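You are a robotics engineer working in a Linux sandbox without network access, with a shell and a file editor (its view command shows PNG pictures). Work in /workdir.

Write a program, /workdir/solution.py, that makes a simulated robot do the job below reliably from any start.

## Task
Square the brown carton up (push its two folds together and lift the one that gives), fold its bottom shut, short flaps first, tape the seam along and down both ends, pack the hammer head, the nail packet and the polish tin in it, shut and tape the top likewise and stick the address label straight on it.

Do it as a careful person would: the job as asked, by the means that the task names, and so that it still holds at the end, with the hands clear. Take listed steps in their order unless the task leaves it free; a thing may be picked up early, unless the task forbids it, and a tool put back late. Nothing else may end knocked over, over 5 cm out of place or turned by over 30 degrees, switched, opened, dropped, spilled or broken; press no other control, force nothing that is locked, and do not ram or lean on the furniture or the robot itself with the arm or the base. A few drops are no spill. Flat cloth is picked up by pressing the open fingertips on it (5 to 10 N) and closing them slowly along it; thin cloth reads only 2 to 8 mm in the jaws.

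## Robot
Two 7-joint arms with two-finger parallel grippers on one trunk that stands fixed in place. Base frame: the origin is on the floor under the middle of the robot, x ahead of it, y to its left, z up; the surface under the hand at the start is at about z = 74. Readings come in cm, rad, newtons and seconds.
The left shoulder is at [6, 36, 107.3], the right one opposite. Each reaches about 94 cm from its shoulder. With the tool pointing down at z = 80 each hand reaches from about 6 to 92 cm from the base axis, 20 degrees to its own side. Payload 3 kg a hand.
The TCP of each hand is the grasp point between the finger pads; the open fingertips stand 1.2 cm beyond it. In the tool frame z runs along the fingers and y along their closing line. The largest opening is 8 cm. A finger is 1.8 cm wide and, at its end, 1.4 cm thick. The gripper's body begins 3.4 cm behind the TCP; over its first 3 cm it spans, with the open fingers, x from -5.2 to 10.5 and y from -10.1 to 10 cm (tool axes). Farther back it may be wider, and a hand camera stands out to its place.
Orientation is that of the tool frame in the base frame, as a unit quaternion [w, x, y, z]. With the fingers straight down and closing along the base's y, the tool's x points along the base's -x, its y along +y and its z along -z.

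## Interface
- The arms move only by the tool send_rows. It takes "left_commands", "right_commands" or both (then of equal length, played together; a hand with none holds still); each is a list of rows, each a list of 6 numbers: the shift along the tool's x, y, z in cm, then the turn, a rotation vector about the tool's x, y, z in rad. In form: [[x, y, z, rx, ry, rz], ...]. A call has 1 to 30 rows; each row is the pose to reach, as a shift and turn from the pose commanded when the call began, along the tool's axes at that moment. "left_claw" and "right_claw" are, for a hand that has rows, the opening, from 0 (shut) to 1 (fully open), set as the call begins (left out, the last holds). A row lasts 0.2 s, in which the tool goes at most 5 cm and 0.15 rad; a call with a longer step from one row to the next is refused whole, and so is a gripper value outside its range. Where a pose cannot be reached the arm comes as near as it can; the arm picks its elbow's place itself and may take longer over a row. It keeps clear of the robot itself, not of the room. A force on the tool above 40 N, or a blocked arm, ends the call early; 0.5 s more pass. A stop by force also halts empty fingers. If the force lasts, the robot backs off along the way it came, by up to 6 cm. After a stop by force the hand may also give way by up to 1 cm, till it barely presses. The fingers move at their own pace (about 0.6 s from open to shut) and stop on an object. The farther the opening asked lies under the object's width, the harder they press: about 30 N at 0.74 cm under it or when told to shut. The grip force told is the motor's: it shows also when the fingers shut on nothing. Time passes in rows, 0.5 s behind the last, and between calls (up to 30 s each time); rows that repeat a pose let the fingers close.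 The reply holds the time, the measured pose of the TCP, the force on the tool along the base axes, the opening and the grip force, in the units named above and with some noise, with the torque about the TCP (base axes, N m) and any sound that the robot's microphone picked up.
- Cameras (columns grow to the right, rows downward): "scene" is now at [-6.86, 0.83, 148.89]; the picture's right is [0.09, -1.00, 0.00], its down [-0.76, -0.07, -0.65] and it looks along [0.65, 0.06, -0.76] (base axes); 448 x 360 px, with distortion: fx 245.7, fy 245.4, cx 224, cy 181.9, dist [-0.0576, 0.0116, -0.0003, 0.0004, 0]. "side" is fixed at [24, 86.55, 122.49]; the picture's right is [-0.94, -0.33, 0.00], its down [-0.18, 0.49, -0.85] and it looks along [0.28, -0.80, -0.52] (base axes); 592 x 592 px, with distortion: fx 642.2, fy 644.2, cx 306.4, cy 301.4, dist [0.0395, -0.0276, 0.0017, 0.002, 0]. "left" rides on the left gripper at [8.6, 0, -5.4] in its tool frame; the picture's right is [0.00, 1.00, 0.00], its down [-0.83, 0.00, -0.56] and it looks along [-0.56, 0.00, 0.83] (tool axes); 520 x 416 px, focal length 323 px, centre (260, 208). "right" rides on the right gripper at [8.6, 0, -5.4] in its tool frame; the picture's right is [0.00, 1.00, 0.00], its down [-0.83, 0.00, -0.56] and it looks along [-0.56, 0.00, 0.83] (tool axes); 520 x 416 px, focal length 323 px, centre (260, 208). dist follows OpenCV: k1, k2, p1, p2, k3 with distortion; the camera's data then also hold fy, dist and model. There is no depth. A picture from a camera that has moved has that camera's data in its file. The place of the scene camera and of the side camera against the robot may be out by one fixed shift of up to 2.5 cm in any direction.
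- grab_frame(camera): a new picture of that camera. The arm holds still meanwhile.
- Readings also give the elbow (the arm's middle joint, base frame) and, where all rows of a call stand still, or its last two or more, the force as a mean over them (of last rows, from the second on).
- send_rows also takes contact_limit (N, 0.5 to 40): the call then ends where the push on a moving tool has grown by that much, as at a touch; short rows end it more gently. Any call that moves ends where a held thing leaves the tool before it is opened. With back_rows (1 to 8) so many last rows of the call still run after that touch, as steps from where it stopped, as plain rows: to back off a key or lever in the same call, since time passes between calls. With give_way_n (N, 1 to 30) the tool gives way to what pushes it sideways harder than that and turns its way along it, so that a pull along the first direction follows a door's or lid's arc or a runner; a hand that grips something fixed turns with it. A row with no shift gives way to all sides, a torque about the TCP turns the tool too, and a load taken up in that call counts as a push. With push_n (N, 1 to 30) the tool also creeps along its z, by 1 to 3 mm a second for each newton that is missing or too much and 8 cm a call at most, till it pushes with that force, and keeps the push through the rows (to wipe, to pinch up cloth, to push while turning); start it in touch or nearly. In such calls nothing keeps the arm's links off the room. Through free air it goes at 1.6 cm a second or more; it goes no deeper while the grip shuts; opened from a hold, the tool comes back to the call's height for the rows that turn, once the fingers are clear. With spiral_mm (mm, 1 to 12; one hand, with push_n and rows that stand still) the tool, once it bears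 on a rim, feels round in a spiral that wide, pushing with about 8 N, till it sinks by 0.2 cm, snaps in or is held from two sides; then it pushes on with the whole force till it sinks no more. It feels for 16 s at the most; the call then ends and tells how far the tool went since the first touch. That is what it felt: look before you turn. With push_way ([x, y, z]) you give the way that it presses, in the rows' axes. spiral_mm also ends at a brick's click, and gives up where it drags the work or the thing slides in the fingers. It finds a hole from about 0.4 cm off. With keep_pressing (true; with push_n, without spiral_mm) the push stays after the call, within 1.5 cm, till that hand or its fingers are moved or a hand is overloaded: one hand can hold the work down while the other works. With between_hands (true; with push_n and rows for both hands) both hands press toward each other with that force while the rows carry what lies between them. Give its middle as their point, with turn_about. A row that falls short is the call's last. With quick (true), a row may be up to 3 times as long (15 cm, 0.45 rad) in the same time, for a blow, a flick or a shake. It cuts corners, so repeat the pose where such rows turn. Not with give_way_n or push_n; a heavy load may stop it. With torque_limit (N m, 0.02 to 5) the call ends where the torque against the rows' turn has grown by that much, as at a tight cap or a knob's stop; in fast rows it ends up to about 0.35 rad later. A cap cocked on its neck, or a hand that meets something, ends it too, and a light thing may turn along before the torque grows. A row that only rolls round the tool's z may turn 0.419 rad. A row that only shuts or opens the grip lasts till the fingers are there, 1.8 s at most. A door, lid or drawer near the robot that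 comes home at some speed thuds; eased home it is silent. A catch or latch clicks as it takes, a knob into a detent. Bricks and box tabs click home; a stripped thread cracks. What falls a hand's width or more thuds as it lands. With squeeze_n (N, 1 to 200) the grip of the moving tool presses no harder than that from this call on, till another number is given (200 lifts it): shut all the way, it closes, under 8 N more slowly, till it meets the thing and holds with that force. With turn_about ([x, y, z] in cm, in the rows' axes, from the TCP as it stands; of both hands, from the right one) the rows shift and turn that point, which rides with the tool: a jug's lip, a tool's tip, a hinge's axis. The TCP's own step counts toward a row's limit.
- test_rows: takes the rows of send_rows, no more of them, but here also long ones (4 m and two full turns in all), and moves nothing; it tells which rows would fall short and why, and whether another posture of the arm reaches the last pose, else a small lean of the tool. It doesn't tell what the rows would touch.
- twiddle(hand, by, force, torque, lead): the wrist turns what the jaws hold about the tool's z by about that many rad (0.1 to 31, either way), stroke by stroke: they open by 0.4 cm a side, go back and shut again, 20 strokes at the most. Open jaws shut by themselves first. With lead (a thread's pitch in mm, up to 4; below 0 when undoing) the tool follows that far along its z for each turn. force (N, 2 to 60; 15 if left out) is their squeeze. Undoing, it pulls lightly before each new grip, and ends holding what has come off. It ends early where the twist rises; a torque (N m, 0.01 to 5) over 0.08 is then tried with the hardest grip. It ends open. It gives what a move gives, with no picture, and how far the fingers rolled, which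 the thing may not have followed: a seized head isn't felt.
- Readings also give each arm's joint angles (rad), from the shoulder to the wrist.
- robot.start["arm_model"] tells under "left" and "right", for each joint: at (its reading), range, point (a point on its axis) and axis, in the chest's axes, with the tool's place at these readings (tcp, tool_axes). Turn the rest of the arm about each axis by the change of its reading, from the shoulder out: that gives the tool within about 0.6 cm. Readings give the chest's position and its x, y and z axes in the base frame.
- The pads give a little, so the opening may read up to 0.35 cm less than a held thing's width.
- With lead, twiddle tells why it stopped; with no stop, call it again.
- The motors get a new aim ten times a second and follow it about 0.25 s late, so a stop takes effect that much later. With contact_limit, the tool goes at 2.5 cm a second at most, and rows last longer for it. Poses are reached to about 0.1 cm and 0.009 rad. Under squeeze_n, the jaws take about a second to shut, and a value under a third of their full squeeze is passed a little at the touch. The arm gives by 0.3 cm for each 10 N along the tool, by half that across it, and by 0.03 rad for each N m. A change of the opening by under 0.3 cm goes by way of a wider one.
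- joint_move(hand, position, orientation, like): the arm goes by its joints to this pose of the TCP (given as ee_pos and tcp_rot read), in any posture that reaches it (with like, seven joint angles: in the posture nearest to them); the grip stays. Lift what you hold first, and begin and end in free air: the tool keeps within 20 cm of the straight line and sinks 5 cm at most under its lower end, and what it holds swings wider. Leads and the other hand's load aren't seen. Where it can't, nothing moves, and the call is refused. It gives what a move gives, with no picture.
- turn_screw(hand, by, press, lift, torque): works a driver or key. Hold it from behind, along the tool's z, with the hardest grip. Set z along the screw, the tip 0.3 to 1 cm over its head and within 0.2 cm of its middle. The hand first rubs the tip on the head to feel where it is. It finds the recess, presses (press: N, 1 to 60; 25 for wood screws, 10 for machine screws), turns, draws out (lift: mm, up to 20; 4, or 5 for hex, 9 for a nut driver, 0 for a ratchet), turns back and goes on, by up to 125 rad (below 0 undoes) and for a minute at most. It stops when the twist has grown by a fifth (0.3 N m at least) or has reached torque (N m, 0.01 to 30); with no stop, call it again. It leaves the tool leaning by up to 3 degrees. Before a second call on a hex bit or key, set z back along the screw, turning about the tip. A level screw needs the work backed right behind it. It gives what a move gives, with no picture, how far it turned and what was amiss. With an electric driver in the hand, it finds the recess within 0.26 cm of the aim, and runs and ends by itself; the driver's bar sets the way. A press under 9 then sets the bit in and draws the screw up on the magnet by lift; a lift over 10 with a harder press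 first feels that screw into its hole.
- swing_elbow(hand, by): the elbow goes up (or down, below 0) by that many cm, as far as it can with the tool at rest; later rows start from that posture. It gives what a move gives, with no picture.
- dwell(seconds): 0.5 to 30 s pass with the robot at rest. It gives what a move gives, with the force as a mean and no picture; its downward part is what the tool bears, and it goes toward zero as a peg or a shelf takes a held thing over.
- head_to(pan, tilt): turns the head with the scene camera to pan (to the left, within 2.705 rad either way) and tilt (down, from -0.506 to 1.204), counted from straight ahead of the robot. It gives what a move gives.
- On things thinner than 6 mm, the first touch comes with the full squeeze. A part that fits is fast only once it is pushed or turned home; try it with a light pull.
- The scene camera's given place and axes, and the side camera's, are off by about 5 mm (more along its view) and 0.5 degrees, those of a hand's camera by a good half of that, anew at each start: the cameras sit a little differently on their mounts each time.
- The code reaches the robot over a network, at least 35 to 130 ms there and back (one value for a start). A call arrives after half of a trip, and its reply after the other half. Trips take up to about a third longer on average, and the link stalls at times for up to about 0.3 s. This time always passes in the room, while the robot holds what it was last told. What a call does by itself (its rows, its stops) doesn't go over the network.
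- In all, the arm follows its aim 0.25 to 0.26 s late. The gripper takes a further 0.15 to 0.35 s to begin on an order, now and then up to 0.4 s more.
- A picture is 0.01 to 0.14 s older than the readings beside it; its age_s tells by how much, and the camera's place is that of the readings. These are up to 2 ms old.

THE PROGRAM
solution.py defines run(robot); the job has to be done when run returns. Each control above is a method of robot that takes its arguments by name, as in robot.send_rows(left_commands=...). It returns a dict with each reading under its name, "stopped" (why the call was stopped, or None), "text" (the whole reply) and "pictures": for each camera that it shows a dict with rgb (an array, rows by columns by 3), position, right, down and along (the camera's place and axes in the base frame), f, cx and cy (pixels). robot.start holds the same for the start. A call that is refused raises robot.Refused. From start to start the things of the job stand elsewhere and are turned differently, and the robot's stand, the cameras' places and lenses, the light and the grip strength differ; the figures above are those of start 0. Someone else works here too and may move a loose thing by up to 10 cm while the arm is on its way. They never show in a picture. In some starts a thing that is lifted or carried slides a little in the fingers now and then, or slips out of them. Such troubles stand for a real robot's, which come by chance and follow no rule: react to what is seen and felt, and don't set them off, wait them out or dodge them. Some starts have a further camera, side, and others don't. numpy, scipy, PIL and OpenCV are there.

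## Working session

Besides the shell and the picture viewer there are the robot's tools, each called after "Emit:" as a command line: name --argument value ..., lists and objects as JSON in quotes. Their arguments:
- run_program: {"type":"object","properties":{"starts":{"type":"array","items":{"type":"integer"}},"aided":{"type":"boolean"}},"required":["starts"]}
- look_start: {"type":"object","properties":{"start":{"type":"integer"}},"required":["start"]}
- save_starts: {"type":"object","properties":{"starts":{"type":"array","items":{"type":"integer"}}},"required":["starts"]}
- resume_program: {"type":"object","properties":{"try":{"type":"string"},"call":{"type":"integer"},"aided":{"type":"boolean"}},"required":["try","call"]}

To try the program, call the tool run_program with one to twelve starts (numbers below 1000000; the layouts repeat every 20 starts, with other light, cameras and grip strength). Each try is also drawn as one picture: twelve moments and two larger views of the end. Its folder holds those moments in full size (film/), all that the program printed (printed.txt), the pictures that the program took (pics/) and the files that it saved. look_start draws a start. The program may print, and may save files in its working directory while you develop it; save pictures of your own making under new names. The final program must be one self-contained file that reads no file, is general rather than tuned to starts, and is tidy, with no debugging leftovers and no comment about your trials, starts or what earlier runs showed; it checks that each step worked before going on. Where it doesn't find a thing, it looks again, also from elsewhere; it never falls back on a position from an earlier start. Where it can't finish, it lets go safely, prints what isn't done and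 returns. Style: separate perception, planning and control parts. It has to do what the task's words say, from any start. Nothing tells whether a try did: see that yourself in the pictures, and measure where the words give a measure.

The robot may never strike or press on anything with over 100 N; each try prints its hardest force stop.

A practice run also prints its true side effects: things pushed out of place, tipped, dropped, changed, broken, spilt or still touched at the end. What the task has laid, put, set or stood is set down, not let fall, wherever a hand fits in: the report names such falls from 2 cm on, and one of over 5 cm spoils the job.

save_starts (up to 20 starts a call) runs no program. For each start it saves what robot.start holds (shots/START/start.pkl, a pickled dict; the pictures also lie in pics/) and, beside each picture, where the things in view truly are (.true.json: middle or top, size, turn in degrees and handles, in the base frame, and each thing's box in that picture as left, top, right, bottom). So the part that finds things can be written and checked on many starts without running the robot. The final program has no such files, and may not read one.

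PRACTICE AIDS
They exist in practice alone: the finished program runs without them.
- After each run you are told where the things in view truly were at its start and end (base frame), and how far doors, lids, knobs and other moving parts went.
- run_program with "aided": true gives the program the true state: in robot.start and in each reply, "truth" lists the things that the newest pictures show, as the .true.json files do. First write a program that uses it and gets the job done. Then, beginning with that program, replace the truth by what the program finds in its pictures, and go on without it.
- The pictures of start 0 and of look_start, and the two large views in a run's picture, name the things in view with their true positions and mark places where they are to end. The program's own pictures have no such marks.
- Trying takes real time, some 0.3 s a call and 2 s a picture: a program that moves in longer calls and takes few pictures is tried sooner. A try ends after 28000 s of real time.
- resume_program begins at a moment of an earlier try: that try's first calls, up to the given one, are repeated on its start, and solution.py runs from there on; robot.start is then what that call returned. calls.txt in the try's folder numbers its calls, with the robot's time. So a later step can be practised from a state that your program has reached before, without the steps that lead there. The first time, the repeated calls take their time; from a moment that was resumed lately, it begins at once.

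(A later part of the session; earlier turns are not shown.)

```bash
cd /workdir && cat src/f_job.py
```

```text
# ======================================================================================================
# The job
# ======================================================================================================

TRIES_PER_STEP = 6


def check(condition, complaint):
    if not condition:
        raise Trouble(complaint)


class Job:
    """The steps of the job, each of which looks first, acts and then checks its result."""

    def __init__(self, robot):
        self.hands = Hands(robot)
        self.first_views = [View.of(hand, picture) for hand, picture in robot.start['pictures'].items() if hand in SIDE]
        self.arms = {hand: Arm(robot.start['arm_model'][hand], vec(*robot.start['chest position'])) for hand in SIDE}
        self.cameras = self.table = self.site = self.carton = None
        self.expected = None    # the state that the carton is being brought into
        self.pinning = False    # whether the left hand is holding the flaps down
        self.places = {}        # the frame of each thing that lies on the table
        self.held = None        # the hand that carries something, that thing and the pose for putting it back
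        self.seat = Seat()
        self.cut = False        # whether the tape for the present seam has been laid and cut
        self.rests = {}         # where each thing lay that was taken up and is not back yet
        self.label_on = 'feeder'

    def steps(self):
        return [('find the things', self.survey),
                ('square the carton up', self.square_up),
                ('stand the carton on its top', self.stand_up),
                ('fold the short bottom flaps', self.fold_short_flaps),
                ('turn the seam into reach', self.spin),
                ('shut and tape the bottom', self.shut_and_tape),
                ('turn the carton upright', self.overturn),
                ('spread the long top flaps', self.splay),
                *[(f'pack the {item.name}', lambda item=item: self.pack(item)) for item in ITEMS],
                ('fold the short top flaps', self.fold_short_flaps),
                ('shut and tape the top', self.shut_and_tape),
                ('stick the label on', self.label)]

    # ---- looking

    @property
    def height(self):
        """The height at which the hands pass over the carton and the small things."""
        tops = [np.vstack(carton.bulk)[:, 2].max() for carton in (self.carton, self.expected) if carton]
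        return max([TABLE_HEIGHT + FEEDER_TOP] + tops) + HEADROOM

    @property
    def free_arms(self):
        return {hand: arm for hand, arm in self.arms.items() if hand == 'right' or not self.pinning}

    def view(self, hand):
        return self.cameras.develop(self.hands.view(hand))

    def parts(self, *leaving_out):
        """The parts of all that is on the table or will be put back on it, but for some things."""
        names = {thing.name for thing in leaving_out}
        parts = [part for thing, place in (*self.places.items(), *self.rests.items())
                 if thing.name not in names for part in place.place(thing.bulk)]
        return parts + (self.carton.bulk if self.carton and FLAT not in leaving_out else [])

    def obstacles(self, *leaving_out, also=()):
        return Obstacles([*self.parts(*leaving_out), *PEDESTALS, *also])

    def point_cameras(self, frame, poses):
        """Bring the hands that are free as near to their poses as they can get, each on its own side; returns those hands."""
        poses = {hand: pose for hand, pose in poses.items() if hand in self.free_arms}
        for hand, pose in poses.items():
            if SIDE[hand] * (self.hands.aim[hand][0] - frame.origin)[1] < -12:
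                self.hands.travel(self.height, frame, **{hand: pose})
        with contextlib.suppress(Short):
            self.hands.travel(self.height, frame, FULL_OPENING, hold=3, **poses)
        return list(poses)

    def photograph(self, viewpoints):
        middle = Frame(vec(0, 6, TABLE_HEIGHT))
        return [self.hands.view(hand) for numbers in viewpoints for hand in self.point_cameras(middle, survey_poses(*numbers))]

    def find(self, thing, views, reach=None):
        """Look for a thing in some views, within a reach of its last place or anywhere, and note where it is."""
        allowed = on_table(self.table) & (within(self.places[thing], reach) if reach else True)
        if thing in ITEMS:      # the floor is as grey as they may be
            views = [over_table(view, self.table, TABLE_HEIGHT) for view in views]
        arguments = (views, TABLE_HEIGHT, self.parts(thing), allowed)
        found = (find_feeder(*arguments) if thing is FEEDER else find_flat(*arguments, self.places.get(FLAT)) if thing is FLAT
                 else find_thing(thing, *arguments))
        if found:
            self.places[thing] = found
        return found

    def find_again(self, thing, views):
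        """Look for a thing near its last place, and then all over the table."""
        found = self.find(thing, views, 14)
        for viewpoints in (SURVEY, SECOND_SURVEY):
            if not found:
                views = views + [self.cameras.develop(view) for view in self.photograph(viewpoints)]
                found = self.find(thing, views)
        check(found, f'the {thing.name} is not to be seen')
        return found

    def look_out(self):
        """Views from opposite corners of the site, by the hands that are free."""
        hands = self.point_cameras(lookout_frame(self.site), lookout_poses())
        for hand in hands:
            self.hands.unwind(hand)
        return [self.view(hand) for hand in hands]

    def look_at_carton(self, *alternatives):
        """Find the carton as it should be now, as it was, or in one of some other states; returns the views."""
        guesses, views = [guess for guess in (self.expected, self.carton, *alternatives) if guess], self.look_out()
        known = hand_parts(self.hands.pose('left'), self.hands.width('left')) if self.pinning else ()
        found = find_carton(views, guesses, known)
        if not found:
            views += [self.cameras.develop(view) for view in self.photograph(SURVEY)]
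            found = find_carton(views, guesses, known)
        check(found, 'the carton does not look as it should')
        self.carton, self.expected = found, None
        return views

    def sees_inside(self, item):
        """Look down into the carton for an item."""
        pose = self.carton.frame.pose(viewpoint((-3, 0, 33), 0, 20))
        self.make_way('left', pose)
        self.hands.travel(self.height, opening=FULL_OPENING, hold=3, left=pose)
        inside = self.carton.frame.moved(3.5 * EZ)
        return coloured_area([self.view('left')], item.colour, inside, LENGTH / 2 - 1, WIDTH / 2 - 1) > 9

    def survey(self):
        views, wanted = list(self.first_views), (LEAFLET, FEEDER, GUN, FLAT, TIN, PACKET, HAMMER)
        for viewpoints in (SURVEY, SECOND_SURVEY):
            views += self.photograph(viewpoints)
            self.cameras, self.places = Cameras(views, TABLE_HEIGHT), {}
            developed = [self.cameras.develop(view) for view in views]
            self.table = find_table(developed, TABLE_HEIGHT)
            missing = [thing.name for thing in wanted if not self.find(thing, developed)]
            if not missing:
                break
        check(not missing, 'not found: ' + ', '.join(missing))

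    def choose_site(self, work, yaws, movable):
        """Choose the best frame for some work: clear of what must stay put and, if that can be, of movable things and near
        the carton. Returns its room (1 is ample)."""
        near = self.carton.frame if self.carton else self.places[FLAT]
        loose = [Obstacles(self.places[thing].place(thing.bulk)) for thing in movable]

        def cost(frame):
            return 0.005 * frame.gap(near) + 0.1 * sum(thing.clearance(frame.to_base(work.low_space)) < 1.3 for thing in loose)

        self.site, room = work.best_frame(self.arms, Obstacles(self.parts(FLAT, *movable)), self.table, yaws, cost)
        return room

    # ---- handling loose things

    def make_way(self, hand, goal):
        """Park the other hand if it stands near the way to a goal."""
        other, = set(SIDE) - {hand}
        if not self.pinning and SIDE[hand] * (goal[0] - self.hands.aim[other][0])[1] < 33:
            aside = np.clip(SIDE[other] * goal[0][1] + 34, 54, 68)
            self.hands.travel(self.height, **{other: (vec(44, aside * SIDE[other], TABLE_HEIGHT + 35), upright())})

    def approach(self, thing, plan, height):
        """Bring a hand over a thing until it has seen it stay in place. plan() gives the hand, its pose and maybe more."""
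        for _ in range(4):
            planned = plan()
            check(planned, f'no hand gets at the {thing.name}')
            hand, pose, *more = planned
            before = self.places[thing]
            self.make_way(hand, pose)
            over = overlooking(thing, pose, height)
            blind = thing in FALLEN or self.arms[hand].rehearse([BASE], [over])[0][0] < 0
            self.hands.travel(self.height, opening=FULL_OPENING, hold=3, **{hand: shifted(pose, height * EZ) if blind else over})
            if blind:       # one view says little about a fallen gun, and far out the camera cannot be turned down
                return planned
            period = min(thing.period, 180) if thing in ITEMS else 360
            now = self.find_again(thing, [self.view(hand)]).nearest_turn(before, period)
            if before.gap(now) < 1.2 and abs(now.yaw - before.yaw) < 10 and np.allclose(self.hands.aim[hand][0], over[0], atol=1):
                return hand, now.pose(before.local_pose(pose)), *more
        raise Trouble(f'the {thing.name} does not stay in one place')

    def grasp(self, thing):
        return plan_grasps(thing, [self.places[thing]], self.obstacles(thing), self.free_arms)[0]

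    def pick_up(self, thing, height):
        """Grasp a thing on the table, after dragging it to where a hand gets at it if need be; returns that hand."""
        def plan():
            if not self.grasp(thing):
                things = [item for item in ITEMS if item in self.places] if thing in ITEMS else [thing]
                self.clear_away(things, self.site.origin[None], self.carton.bulk)
            return self.grasp(thing)

        hand, pose = self.approach(thing, plan, height)
        self.hands.go(hand, shifted(pose, 4.5 * EZ), opening=grasp_opening(thing))
        check(not self.hands.touch(hand, pose, 6, step=0.6), f'the fingers met something beside the {thing.name}')
        self.hands.grip(hand, 0)
        check(min(grasp_width(thing), thing.size[2]) - 0.6 < self.hands.width(hand) < grasp_width(thing) + 0.6,
              f'the {thing.name} is not in the fingers')
        self.held = hand, thing, self.rests.setdefault(thing, self.places[thing]).pose(self.places[thing].local_pose(pose))
        return hand

    def set_down(self, hand, pose):
        """Lower what a hand holds until it, or the hand, is borne, and let go."""
        self.hands.touch(hand, shifted(pose, -1.5 * EZ), 3)
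        self.hands.grip(hand, self.hands.width(hand) + 1.0, 4)
        self.held = None
        self.hands.shift(hand, 14 * EZ)

    def put_back(self):
        hand, thing, pose = self.held
        self.hands.go(hand, shifted(pose, 18 * EZ), shifted(pose, 2.5 * EZ), hold=3)
        self.set_down(hand, pose)
        self.places[thing] = self.rests[thing]

    def drag(self, thing, plan):
        """Drag a thing under the fingertips; plan() gives the hand, its pose and the shift. Returns a view after it."""
        hands, above = self.hands, 13 if thing in ITEMS else 15
        hand, pose, shift = self.approach(thing, plan, above)
        if thing is GUN:
            self.rests.setdefault(GUN, self.places[GUN])
        self.make_way(hand, shifted(pose, shift))
        hands.go(hand, shifted(pose, 1.5 * EZ), opening=DRAG_OPENING, hold=3)
        check(hands.bear_down(hand, 10) and hands.pose(hand)[0][2] > pose[0][2] - 1, f'the fingers do not meet the {thing.name}')
        with contextlib.suppress(Trouble):     # the look that follows tells how far the thing came
            hands.shift(hand, shift, step=1.0, hold=2, limits={'contact_limit': 18})
        self.places[thing] = Frame(self.places[thing].origin + (hands.aim[hand][0] - pose[0]) * (1, 1, 0), self.places[thing].yaw)
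        with contextlib.suppress(Short):
            hands.go(hand, shifted(hands.aim[hand], 3 * EZ), overlooking(thing, hands.aim[hand], above))
        hands.grip(hand, FULL_OPENING)
        return self.view(hand)

    def clear_away(self, things, space, bulk):
        """Drag things out of a space (points), to where a hand can lift them beside some bulk. Returns whether any needed it."""
        def good(thing, places, spare, *ignored):
            grasps = plan_grasps(thing, places, self.obstacles(FLAT, thing, *ignored, also=bulk), self.free_arms, spare)
            return [grasp and Obstacles(place.place(thing.bulk)).clearance(space) > 1 + 1.5 * spare
                    for place, grasp in zip(places, grasps)]

        def plan(thing, *ignored):
            place, obstacles = self.places[thing], self.obstacles(thing, *ignored)
            dragging = Dragging(thing, place, obstacles, self.free_arms, *top_points(thing, place, obstacles))
            plans = (dragging.to_where(self.table, lambda places: good(thing, places, spare, *ignored)) for spare in (0.9, 0.3))
            return next(filter(None, plans), None)

        for drags in range(9):
            misplaced = [thing for thing in things if not good(thing, [self.places[thing]], 0)[0]]
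            if not misplaced:
                return drags > 0
            thing = max(misplaced, key=lambda thing: self.places[thing].gap(self.site))
            if not plan(thing):
                others = [item for item in ITEMS if item in things and item is not thing]
                past_others = plan(thing, *others)
                check(past_others, f'there is no free place for the {thing.name}')
                body = self.places[thing].to_base(1.5 * cloud(thing.bulk))
                swept = [body + share * past_others[2] for share in np.linspace(0, 1, 9)]
                self.clear_away(others, np.vstack([space, *swept]), bulk)
            self.find_again(thing, [self.drag(thing, lambda: plan(thing))])
        raise Trouble('the things stay in the way')

    # ---- squaring up

    def lay_out(self):
        """Slide the flat carton to a site with room for opening it, after clearing the way there."""
        work, yaws = squaring_work(), (-15, -10, -5, 0)
        if self.choose_site(work, yaws, ITEMS) < 0.45:
            self.choose_site(work, yaws, (*ITEMS, GUN))
        for _ in range(5):
            flat = self.places[FLAT]
            turn = wrap(self.site.yaw - flat.yaw)
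            in_place = flat.gap(self.site) < 0.9 and abs(turn) < 3
            goal = flat if in_place else Frame(self.site.origin, flat.yaw + np.clip(turn, -100, 100))
< truncated lines 276-499 >
...'s x.

        The wall pries the handle open in a weak grip. The hand then turns on, which wedges the handle between the pads.
        """
        def moment():
            return 100 * self.carton.frame.axes[:, 1] @ self.hands.torque('right')

        unloaded = moment()
        beyond = self.seat.pose(self.roller()[0] - 3.2 * end, heights[0], tilt)
        check(self.hands.touch('right', beyond, 2.5, self.carton.frame, 0.25), 'the roller does not meet the wall')
        touching, depth, twist = self.roller()[0], TAPE_PRESSURE * roller_give(tilt), 0.0
        for z in heights:
            for _ in range(12):
                self.twist_gun(end * twist, (touching - end * depth, z, tilt))
                by_moment = (moment() - unloaded) / self.seat.lever(tilt)[2]
                pressure = end * np.average([self.drag_on_roller(), by_moment], weights=(1, 2))
                missing = TAPE_PRESSURE - pressure
                if -1.5 < missing < 0.6 or missing > 0 and twist == MOST_TWIST:
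                    break
                if missing > 0 and depth == MOST_GIVE:
                    twist = min(twist + 5 * missing, MOST_TWIST)
                else:
                    depth = min(depth + missing * roller_give(tilt), MOST_GIVE)
            check(3.5 < pressure < 9, 'the roller does not bear on the wall')
        return touching - end * ROLLER_RADIUS

    def tape_far_end(self):
        """Roll up the far wall and over its edge; returns the edge's x."""
        top, low = self.carton.stance.top, leg_end(self.carton.stance)
        self.roll(*taping_keys(self.carton.stance)[:4], step=4, swing=0.12)
        edge = self.roll_along_wall(1, FAR_TILT, *np.linspace(low, top - 0.6, 4))
        if self.seat.twist:
            self.twist_gun(0, self.roller())
        self.roll((self.roller()[0], top + 0.5, TOP_TILT), (edge + 0.1, top + 1.3, TOP_TILT), (edge, top + 1.8, TOP_TILT))
        for x in (edge - 0.5, edge - 1.0, edge - 1.6):
            self.roll((self.roller()[0], top + 2, TOP_TILT), (x, top + 2, TOP_TILT), (x, top + 1.5, TOP_TILT), hold=1)
            self.roll((x, top + 1.5, TOP_TILT), force=7, hold=6)
            if self.drag_on_roller() < 1.8:
                return edge
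        raise Trouble('the roller does not get over the far edge')

    def roll_on_top(self, x, tilt):
        """Roll along the seam; returns how much higher than it should the hand is there."""
        self.roll((x, self.roller()[1], tilt), force=7)
        surplus = self.roller()[1] + 0.2 - ROLLER_RADIUS - self.carton.stance.top
        check(abs(self.drag_on_roller()) < 3.5 and abs(surplus) < 2, 'the roller does not run on the seam')
        return surplus

    def tape_seam(self, edge):
        """Roll to the near edge. On the way the lid tells how far the gun has slid, and the left hand moves aside."""
        self.roll_on_top(7.5, TOP_TILT)
        self.seat = Seat(self.seat.slid + self.roll_on_top(5, TOP_TILT))
        if self.carton.frame.to_local(self.hands.aim['left'][0])[1] < 3:
            self.hands.go('left', *steadying_way(self.carton.stance), frame=self.carton.frame, step=2)
            self.pin()
        self.roll_on_top(-3, -20)
        self.roll_on_top(edge + 1.2, EDGE_TILT)

    def tape_near_end(self, edge):
        """Roll off the near edge and down the wall, and tip the gun up until its blade cuts the tape."""
        top, low = self.carton.stance.top, leg_end(self.carton.stance)
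        level, clear = self.roller()[1], edge - ROLLER_RADIUS - 0.8
        self.roll((edge - 0.6, level, EDGE_TILT), (clear, level, EDGE_TILT - 8), (clear, top - 1.4, NEAR_TILT))
        wall = self.roll_along_wall(-1, NEAR_TILT, top - 1.4, top - 0.7, low + 2, low + 0.3) + 0.4
        self.roll((self.roller()[0], low + 1, -55))
        for tilt in (-45, -41, -39, -37, -35, -34, -33, -32):
            self.roll(cutting_key(wall, low + 1, tilt), step=0.5, hold=2)
            if self.hands.heard('snap'):
                break
            wall += 0.1 * (3.5 + self.drag_on_roller())
        check(self.hands.heard('snap'), 'the tape was not cut')
        self.roll(*taping_keys(self.carton.stance)[-3:], step=3, swing=0.12, hold=1)
        self.seat = Seat()

    def take_gun(self):
        """Pick up the gun wherever it lies, and hold it up near its own place."""
        self.pick_up(GUN, 17)
        (x, y, _), axes = self.held[2]
        height = TABLE_HEIGHT + self.carton.stance.top + 13
        self.hands.travel(height, hold=3, right=(vec(min(x, 62), y, height), axes))

    def run_gun(self):
        self.look_at_carton()
        self.take_gun()
        self.hands.raise_elbow('right')
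        if self.hands.load('left') < 12:
            self.pin()
        near_edge = self.tape_far_end() - 2 * END
        self.tape_seam(near_edge)
        self.tape_near_end(near_edge)

    def return_gun(self):
        def is_back():
            return home.gap(self.places[GUN]) < 3 and abs(wrap(self.places[GUN].yaw - home.yaw)) < 15

        home = self.rests[GUN]
        if not self.held and not is_back():
            self.take_gun()
        if self.held:
            self.put_back()
            self.hands.go('right', overlooking(GUN, home.pose(GUN_GRIP), 17), opening=FULL_OPENING, hold=4)
            check(self.find(GUN, [self.view('right')], 14) and is_back(), 'the tape gun is not back in its place')
        del self.rests[GUN]

    def look_for_gun(self):
        """Find the gun anywhere on the table, and the things that it may have knocked; returns the posture in which it lies."""
        views = [self.cameras.develop(view) for view in self.photograph(SURVEY + SECOND_SURVEY)]
        tin = self.places[TIN].place(TIN.bulk) if TIN in self.places else ()
        found = find_dropped_gun((GUN, *FALLEN), views, TABLE_HEIGHT, self.parts(GUN), tin, self.table)
        check(found, 'the tape gun is not to be seen')
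        others = {thing: place for thing, place in self.places.items() if thing.name != GUN.name}
        self.places = others | dict([found])
        self.rests.pop(FLIPPED, None)
        for thing in others:
            self.find(thing, views, 14)
        return found[0]

    def turn_gun_over(self):
        """Lift the flipped gun by the end of its handle until it hangs, and lay it down the other way up."""
        hands, way = self.hands, laying_way()
        frame = plan_laying(self.rests[GUN], self.obstacles(GUN), self.table, self.arms)
        check(frame, 'there is no free place for the tape gun')
        self.make_way('right', (frame.origin,))
        self.pick_up(FLIPPED, 17)
        hands.shift('right', 28 * EZ, step=1.5)
        hands.travel(self.height + 22, frame, hold=3, right=shifted(way[0], 4 * EZ))
        hands.go('right', *way[:-1], frame=frame, step=1.2, swing=0.06)
        self.set_down('right', frame.pose(way[-1]))

    def push_gun(self, posture, plan):
        hand, pose, shift = self.approach(posture, plan, 15)
        self.hands.go(hand, shifted(pose, 6 * EZ), opening=DRAG_OPENING, hold=3)
        check(not self.hands.touch(hand, pose, 6, step=0.6), 'the fingers met something beside the tape gun')
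        self.hands.go(hand, shifted(pose, shift), step=0.8, hold=4)

    def right_gun(self):
        """Bring a dropped gun back onto its plate, in a place and at a turn at which a hand can take it."""
        def planner(plan):
            return lambda: plan(posture, self.places[posture], self.obstacles(GUN), self.table, self.arms)

        for _ in range(9):
            posture = self.look_for_gun()
            flat = posture in FLAT_POSTURES
            if flat and self.grasp(posture):
                if posture is GUN:
                    return
                self.turn_gun_over()
            elif planner(plan_freeing)():
                self.drag(posture, planner(plan_freeing))
            else:
                self.push_gun(posture, planner(plan_turning if flat else plan_toppling))
        raise Trouble('the tape gun does not come to lie on its plate')

    def shut_and_tape(self):
        if not self.cut:
            self.shut_long_flaps()
            self.run_gun()
            self.cut = True
        self.return_gun()
        if self.pinning:
            self.hands.shift('left', (0, 2, 4), frame=self.carton.frame)
        self.pinning = self.cut = False
        views = self.look_at_carton()
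        ends = {SIDE[hand]: self.view(hand) for hand in self.point_cameras(self.carton.frame, end_viewpoints(self.carton.stance))}
        legs = [taped_share([view], self.carton, end) for end, view in ends.items()]
        seam = taped_share([*views, *ends.values()], self.carton, 0)
        check(min(seam, *legs) > 0.8, 'the tape does not run along the seam and down both ends')

    # ---- packing

    def bring(self, item):
        """Carry an item into the carton and set it down there."""
        hands, frame = self.hands, self.carton.frame
        hand = self.pick_up(item, 13)
        self.make_way(hand, (frame.origin,))
        x, y, yaw = PACKING[item]
        aside = frame.to_local(hands.aim[hand][0])[1]
        height = CARRY_HEIGHT if abs(aside) > 15 else CARRY_HEIGHT + 7
        hands.travel(TABLE_HEIGHT + height, frame, **{hand: (vec(x, np.sign(aside) * 16, height), upright(yaw))})
        hands.go(hand, *[(vec(x, y, z), upright(yaw)) for z in (height, UPRIGHT.top - 1)], frame=frame, step=3, hold=3)
        check(hands.width(hand) > 2, f'the {item.name} slipped out')
        self.set_down(hand, frame.pose((vec(x, y, UPRIGHT.top - 3), upright(yaw))))

    def pack(self, item):
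        if not (item in self.rests and self.sees_inside(item)):
            self.bring(item)
            check(self.sees_inside(item), f'the {item.name} is not in the carton')
        self.look_at_carton()
        del self.places[item], self.rests[item]

    # ---- labelling

    def take_label(self):
        hands = self.hands
        self.approach(FEEDER, lambda: ('left', self.places[FEEDER].pose((vec(-4, 0, FEEDER_TOP), upright()))), 11)
        feeder, (around, held) = self.places[FEEDER], label_scoop()
        hands.travel(TABLE_HEIGHT + 20, feeder, 2.2, left=shifted(around, (-3.5, 0, 0)))
        hands.go('left', around, frame=feeder, step=0.8, hold=2)
        hands.go('left', held, frame=feeder, step=0.25, hold=3)
        hands.grip('left', 0.6)
        self.label_on = 'hand'
        hands.grip('left', 0)
        hands.shift('left', (0.3, 0, 2), (1.5, 0, 5), (2, 0, 10), frame=feeder, step=0.5, hold=2)

    def lay_label(self):
        """Stick the label's far end down. The fingers ease off before they open, or their hold on the glue would turn it."""
        hands, frame = self.hands, self.carton.frame
        hands.travel(TABLE_HEIGHT + 22, frame, left=label_laying_pose(5.9, 8))
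        hands.go('left', *[label_laying_pose(*key) for key in ((6.3, 5.8), (7.2, 4.5), (7.8, 3.5))],
                 frame=frame, step=0.4, hold=2)
        if coloured_area([self.view('left')], LABEL.colour, frame.moved(LABEL_PLACE + 3 * EX), 2, 3) < 5:
            self.label_on = 'feeder'
            raise Trouble('the label is not in the fingers')
        hands.travel(self.height, frame, DRAG_OPENING, right=shifted(label_pinning_pose(5), (0, -2, 0)))
        hands.go('right', label_pinning_pose(0.8), frame=frame, step=1.5)
        hands.push(9, keep=True, hold=10, right=[])
        hands.grip('left', 0.45, 8)
        self.label_on = 'carton'
        hands.grip('left', 1.6, 4)
        hands.shift('left', (-1, 0.5, 0), (-2.5, 1.5, 0), (-4, 4, 1), frame=frame, step=0.4)
        hands.shift('right', 4 * EZ, step=1.5)

    def smooth_label(self):
        hands, frame = self.hands, self.carton.frame
        hands.travel(self.height, lookout_frame(self.site), FULL_OPENING, left=lookout_poses()['left'])
        for x in (3.3, 1.1, -1.1, -3.3):
            hands.travel(frame.origin[2] + UPRIGHT.top + 5, frame, 1.6, right=tip_at(LABEL_PLACE + vec(x, 0, 0.6), upright()))
            hands.push(6, right=[])

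    def label(self):
        if self.label_on == 'feeder':
            self.take_label()
        if self.label_on == 'hand':
            self.lay_label()
        self.smooth_label()
        views = self.look_at_carton()
        frame = self.carton.frame
        label = find_thing(LABEL, views, frame.origin[2] + UPRIGHT.top, (), within(frame, 11))
        check(label, 'the label is not on the carton')
        check(abs(wrap(label.yaw - frame.yaw, 180)) < 5, 'the label is not straight')

    # ---- trying again

    def persist(self, name, step):
        """Try a step some times, with a recovery before each new try."""
        for tried in range(TRIES_PER_STEP):
            try:
                if tried:
                    self.recover()
                return step()
            except Trouble as trouble:
                print(f'Trying to {name}: {trouble}.')
        raise Trouble(f'all tries to {name} failed')

    def free_hand(self):
        """Put back what a hand still carries."""
        if self.held and self.hands.width(self.held[0]) > 1:
            hand = self.held[0]
            self.make_way(hand, self.hands.aim[hand])
            if self.seat.twist:
                self.twist_gun(0, self.roller())
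            x, _, z = self.hands.aim[hand][0] - self.site.origin * EX
            away = np.clip(x / 6, -2, 2)
            self.hands.shift(hand, (away, 0, 1), (away, 0, max(self.height + 13 - z, 9)), step=2)
            self.put_back()
        self.held, self.seat = None, Seat()

    def let_go(self):
        """Put back what a hand still carries and draw both hands out of the work."""
        self.free_hand()
        self.pinning = False
        with contextlib.suppress(Short):
            self.hands.move(step=1.0, **{hand: [shifted(pose, -4 * pose[1][:, 2])] for hand, pose in self.hands.aim.items()})

    def recover(self):
        """Let go, and see what state the carton is in. The label cannot be put back, so it is only lifted clear."""
        if self.label_on == 'hand':
            self.hands.move(step=0.5, **{hand: [shifted(pose, 8 * EZ)] for hand, pose in self.hands.aim.items()})
            return
        self.let_go()
        last = self.carton or self.expected
        if last:
            states = LYING_STATES if not last.stance else (AJAR,) if last.bends == SHUT and not self.cut else ()
            self.look_at_carton(*[replace(last, bends=bends) for bends in states])
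            if not self.carton.stance and self.carton.bends[0] < 12:
                self.places[FLAT], self.carton = self.carton.frame, None
        if GUN in self.rests:
            self.right_gun()


def run(robot):
    job = Job(robot)
    steps = job.steps()
    try:
        while steps:
            job.persist(*steps[0])
            del steps[0]
    except Trouble:
        print('Not done: ' + '; '.join(name for name, _ in steps) + '.')
        with contextlib.suppress(Trouble):
            job.let_go()
```

```bash
cd /workdir && sed -n 274,502p src/f_job.py
```

```text
            in_place = flat.gap(self.site) < 0.9 and abs(turn) < 3
            goal = flat if in_place else Frame(self.site.origin, flat.yaw + np.clip(turn, -100, 100))
            way, swept = plan_slide(flat, goal, self.parts(FLAT, *ITEMS), self.parts(FLAT, LEAFLET, FEEDER, GUN), self.table)
            self.clear_away((*ITEMS, GUN), np.vstack([swept, self.site.to_base(work.low_space)]), [])
            if self.find_again(FLAT, self.look_out()).gap(flat) > 1.2:
                continue
            if in_place:
                return
            self.slide(self.places[FLAT], way)
            self.find_again(FLAT, self.look_out())
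        raise Trouble('the flat carton did not follow the fingers')

    def slide(self, flat, way):
        hands = self.hands
        hands.travel(self.height, flat, 2.5, **sliding_poses(way[-1].yaw - flat.yaw, 2.2))
        hands.push(8, left=[], right=[])
        for first in range(0, len(way), 20):
            grip, part = {hand: flat.local_pose(hands.aim[hand]) for hand in SIDE}, way[first:first + 20]
            hands.push(8, step=2.0, swing=0.1, hold=2, **together(*[held_at(frame, grip) for frame in part]))
            flat = self.places[FLAT] = part[-1]

    def break_open(self, flat):
        """Push the flat carton's folds together and lift the right one, which gives."""
        hands = self.hands
        hands.travel(self.height, flat, 4.8, **fold_grip(1.1, 0.8))
        hands.move(flat, step=0.4, **together(fold_grip(1.1), fold_grip(0.5)))
        hands.move(flat, step=0.15, hold=3, **together(fold_grip(-0.3)))
        check(2 < hands.load('left', 'right') < 24, 'the folds are not between the fingers')
        slack = (10 - hands.load('left', 'right')) * FOLD_GIVE
        hands.move(flat, step=0.15, **together(fold_grip(-0.3 - slack)))
        hands.shift('right', 1.2 * EZ, step=0.3)
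        hands.move(flat, step=0.1, hold=5, **together(opening_poses(*OPENING[0, :-1], 1.22 + slack)))
        hands.move(flat, step=0.15, **together(opening_poses(*OPENING[0])))
        self.expected = Carton(flat, (30,))
        hands.move(flat, hold=3, **opening_way(OPENING[:4]))
        check(1.5 < hands.load('left', 'right') < 15, 'the fold did not give')

    def square_up(self):
        """Open the carton and bend its walls past square, since they spring back."""
        hands = self.hands
        if self.carton:
            middle = self.site.to_local(self.carton.frame.origin)[1]
            flat, keys = self.carton.frame.moved(-middle * EY), reopening_keys(self.carton.bends[0], middle)
            hands.travel(self.height, flat, 4.8, **opening_poses(*keys[0, :-1], -1.5))
            hands.move(flat, step=0.3, **together(opening_poses(*keys[0])))
        else:
            self.lay_out()
            flat, keys = self.places[FLAT], OPENING[3:]
            self.break_open(flat)
            del self.places[FLAT]
        self.expected = Carton(flat.moved(LYING_PLACE), (84,))
        hands.move(flat, hold=3, **opening_way(keys))
        hands.wait(25)
        hands.move(flat, hold=3, **opening_way(EASING))
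        hands.move(step=0.6, **{hand: [shifted(hands.aim[hand], flat.axes @ by)]
                                for hand, by in (('left', (0, 5, 3)), ('right', (0, -6, 0)))})
        self.look_at_carton()
        check(72 < self.carton.bends[0] < 105, 'the carton is not square')

    def turn_over(self, grip, middle, result, end, heights, opening):
        """Squeeze the carton at the height of its middle, turn it as grip says at some heights, and set it down at an end."""
        hands, squeeze = self.hands, -0.5
        start, end = self.carton.frame.moved(middle * EZ), end.moved(result.stance.middle * EZ)
        hands.travel(self.height, start, opening, **grip(0, 1.8))
        hands.move(start, step=0.3, hold=3, **together(grip(0, squeeze)))
        check(6 < hands.load('left', 'right') < 25, 'the carton is not between the hands')
        self.expected, frames = result, [start.toward(end, share) for share in np.linspace(0, 1, len(heights))]
        hands.move(step=1.5, swing=0.1, hold=2, **together(*[
            held_at(Frame(vec(*frame.origin[:2], TABLE_HEIGHT + height), frame.yaw), grip(share, squeeze))
            for frame, share, height in zip(frames, np.linspace(0, 1, len(heights)), heights)]))
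        hands.move(end.moved(EZ), step=1.5, **together(grip(1, squeeze)))
        hands.move(end, step=0.4, hold=2, **together(grip(1, squeeze)))
        hands.move(end, step=0.6, **together(grip(1, 1.0), held_at(Frame(5 * EZ), grip(1, 2.5))))
        self.look_at_carton()

    def stand_up(self):
        if self.carton.stance is None:
            shares, end = np.linspace(0, 1, 10), self.site.moved(STANDING_PLACE)
            self.turn_over(standing_grip, FLANK, Carton(end.moved(turn=-90), OPEN, BOTTOM_UP), end,
                           FLANK + 1 + 4.3 * shares + 3 * sin(180 * shares), 4.4)
        check(self.carton.stance is BOTTOM_UP, 'the carton does not stand')

    def overturn(self):
        self.look_at_carton()
        if self.carton.stance is BOTTOM_UP:
            self.turn_over(overturning_grip, BOTTOM_UP.middle, Carton(self.site, OPEN, UPRIGHT), self.site.moved(0.1 * EZ),
                           17.5 - 2.5 * np.linspace(0, 1, 21) ** 3, FULL_OPENING)
        check(self.carton.stance is UPRIGHT, 'the carton is not upright')

    # ---- folding

    def sweep(self, poses, *keys, **options):
        """Move through poses(angle, reach) for some (angle, reach) keys."""
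        return self.hands.move(self.carton.frame, step=1.0, hold=2, **options, **together(*[poses(*key) for key in keys]))

    def fold_short_flaps(self):
        """Bend the short flaps far past level and hold them, so that they stay level when let go."""
        def poses(angle, reach):
            return short_flap_poses(self.carton.stance, angle, reach)

        self.expected = replace(self.carton, bends=self.carton.bends[:2] + (88,))
        self.hands.travel(self.height, self.carton.frame, FULL_OPENING, **poses(-15, 5.5))
        self.sweep(poses, (0, 5), (30, 4.5), (60, 4), (90, 3.3), (110, 3.2), (128, 3.2))
        for angle in range(136, 169, 8):
            self.sweep(poses, (angle, 3.2))
            if self.hands.load('left', 'right') > 12:
                break
        self.hands.wait(15)
        self.sweep(poses, (110, 3), (70, 3), (30, 5))
        self.hands.move(**{hand: [shifted(self.hands.aim[hand], by) for by in ((0, 0, 5), (0, 10 * side, 8))]
                           for hand, side in SIDE.items()})
        self.look_at_carton()
        check(self.carton.bends[2] > 65, 'the short flaps did not stay folded')

    def spin(self):
        """Turn the carton on the table by one of its long flaps."""
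        work = seam_work()
        self.choose_site(work, (-5, 0, 5, 10, 15), ITEMS)
        hands, start, end = self.hands, self.carton.frame, self.site.moved(*FOLDING_DRIFT)
        footprint = cloud([box((-END, END), (-FLANK, FLANK), (1,))])
        swept = [start.toward(end, share).to_base(footprint) for share in np.linspace(0, 1, 9)]
        if self.clear_away(ITEMS, np.vstack([*swept, end.to_base(work.low_space)]), Carton(end, SPREAD, UPRIGHT).bulk):
            self.look_at_carton()
            start = self.carton.frame
        self.make_way('left', start.pose(flap_pinch(10)))
        hands.travel(self.height, start, 4, left=flap_pinch(10))
        check(not hands.touch('left', flap_pinch(5.1), 4, start), 'the fingers met the flap')
        hands.grip('left', 0)
        check(0.1 < hands.width('left') < 1, 'the flap is not in the fingers')
        self.expected = replace(self.carton, frame=end)
        hands.go('left', *[start.toward(end, share).pose(flap_pinch(5.1)) for share in np.linspace(0, 1, 9)], swing=0.08, hold=2)
        hands.grip('left', 3.2, 4)
        self.look_at_carton()
        check(abs(self.carton.frame.yaw - end.yaw) < 10 and self.carton.frame.gap(end) < 3,
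              'the carton did not turn with its flap')

    def splay(self):
        """Bend the long flaps outward until they stay level, so that a hand can reach deep into the carton."""
        self.expected = replace(self.carton, bends=SPREAD)
        self.hands.travel(self.height, self.carton.frame, 4, **splaying_poses(10, 9))
        self.sweep(splaying_poses, (10, 6), (-10, 5.5), (-30, 5), *[(angle, 4.2) for angle in range(-50, -156, -15)])
        self.hands.wait(10)
        self.sweep(splaying_poses, *[(angle, 4.5) for angle in range(-140, -49, 15)], (-40, 9))
        self.look_at_carton()
        check(max(self.carton.bends[:2]) < -70, 'the long flaps did not stay spread')

    def fold_long_flaps(self, *which):
        """Raise the long flaps on the sides of some hands if they are spread, fold them and hold them down."""
        def raising(*key):
            return {hand: raising_poses(*key)[hand] for hand in which}

        def folding(*key):
            return {hand: long_flap_poses(self.carton.stance, *key)[hand] for hand in which}

        bends = dict(zip(SIDE, self.carton.bends))
        self.expected = replace(self.carton, bends=(*{**bends, **dict.fromkeys(which, AJAR[0])}.values(), AJAR[2]))
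        start = min(bends[hand] for hand in which)
        if start < -50:
            self.hands.travel(self.height, self.carton.frame, 4, **raising(SPREAD[0], 8))
            self.sweep(raising, *[(angle, np.interp(angle, (-75, -40), (6.4, 5.5))) for angle in np.linspace(SPREAD[0], 8, 9)])
            self.hands.wait(5)
            self.sweep(raising, (-15, 5.5), (-35, 5.5), (-45, 8.5))
        start = np.clip(start, -20, 0) - 22
        self.hands.travel(self.height, self.carton.frame, 1.0, **folding(start, 9))
        self.sweep(folding, (start, 5.5))
        jammed = self.sweep(folding, (-10, 5.5), (15, 5), (30, 5), (45, 5), (60, 5), (75, 4.6), limits={'contact_limit': 16})
        check(not jammed, 'the long flaps catch on the short ones')
        self.sweep(folding, (85, 4.2), (93, 4))
        self.hands.wait(10)
        self.carton, self.expected = self.expected, None

    def shut_long_flaps(self):
        """Fold both long flaps, and end with the left hand pressing on both, astride the seam."""
        hands, frame, stance = self.hands, self.carton.frame, self.carton.stance

        def straddle(*key):
            return {'left': straddling_pose(stance, *key)}

        if self.carton.bends[0] < -50:
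            # The contents keep the short flaps from being creased enough to stay level, so one hand holds them down.
            hands.travel(self.height, frame, FULL_OPENING, left=holding_pose(3))
            hands.go('left', holding_pose(-0.7), frame=frame, step=0.8)
            self.fold_long_flaps('right')
            hands.push(12, keep=True, right=[])
            hands.shift('left', (0, 1, 3), (0, 9, 10), frame=frame)
            self.fold_long_flaps('left')
        else:
            self.fold_long_flaps('left', 'right')
            hands.push(12, keep=True, right=[])
        hands.go('left', *[long_flap_poses(stance, *key)['left'] for key in ((60, 5), (30, 5), (0, 6), (-10, 8))],
                 frame=frame, step=1.0)
        hands.travel(frame.origin[2] + stance.top + 10, frame, STRADDLE_OPENING, **straddle(-10, 8))
        self.sweep(straddle, (-5, 6), (20, 5.2), (40, 5), (60, 4.5), (75, 4.2), (88, 3.8))
        self.pin()
        check(abs(frame.to_local(hands.pose('left')[0])[2] - straddle(90, 3.8)['left'][0][2]) < 0.7,
              'the long flaps do not lie flat')
        hands.shift('right', (1, -1, 3), (3, -8, 8), frame=frame)
        self.carton = replace(self.carton, bends=SHUT)

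    def pin(self):
        self.hands.push(17, keep=True, left=[])
        self.pinning = True

    # ---- taping

    def roller(self):
        """The (x, z, tilt) at which the right hand means the gun's roller to be, in the carton's frame."""
        return self.seat.roller(self.carton.frame.local_pose(self.hands.aim['right']))

    def roll(self, *keys, force=None, **options):
        """Take the roller through (x, z, tilt) keys, pressing down if a force is given."""
        poses, frame = [self.seat.pose(*key) for key in keys], self.carton.frame
        if force:
            return self.hands.push(force, frame=frame, **{'step': 0.5, 'hold': 3, **options}, right=poses)
        return self.hands.go('right', *poses, frame=frame, **{'step': 0.4, 'swing': 0.05, 'hold': 4, **options})

    def twist_gun(self, twist, key):
        """Take the roller to a key, with the hand turned on past the gun. A hanging gun slides a little as it is twisted."""
        self.seat = Seat(self.seat.slid + SLIDE * abs(twist - self.seat.twist) * cos(key[2]) ** 2, twist)
        self.roll(key)

    def drag_on_roller(self):
        return self.carton.frame.axes[:, 0] @ self.hands.force('right')

    def roll_along_wall(self, end, tilt, *heights):
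        """Feel for the far (1) or the near (-1) wall and press the roller along it through some heights; returns the wall's x.

        The wall pries the handle open in a weak grip. The hand then turns on, which wedges the handle between the pads.
        """
```

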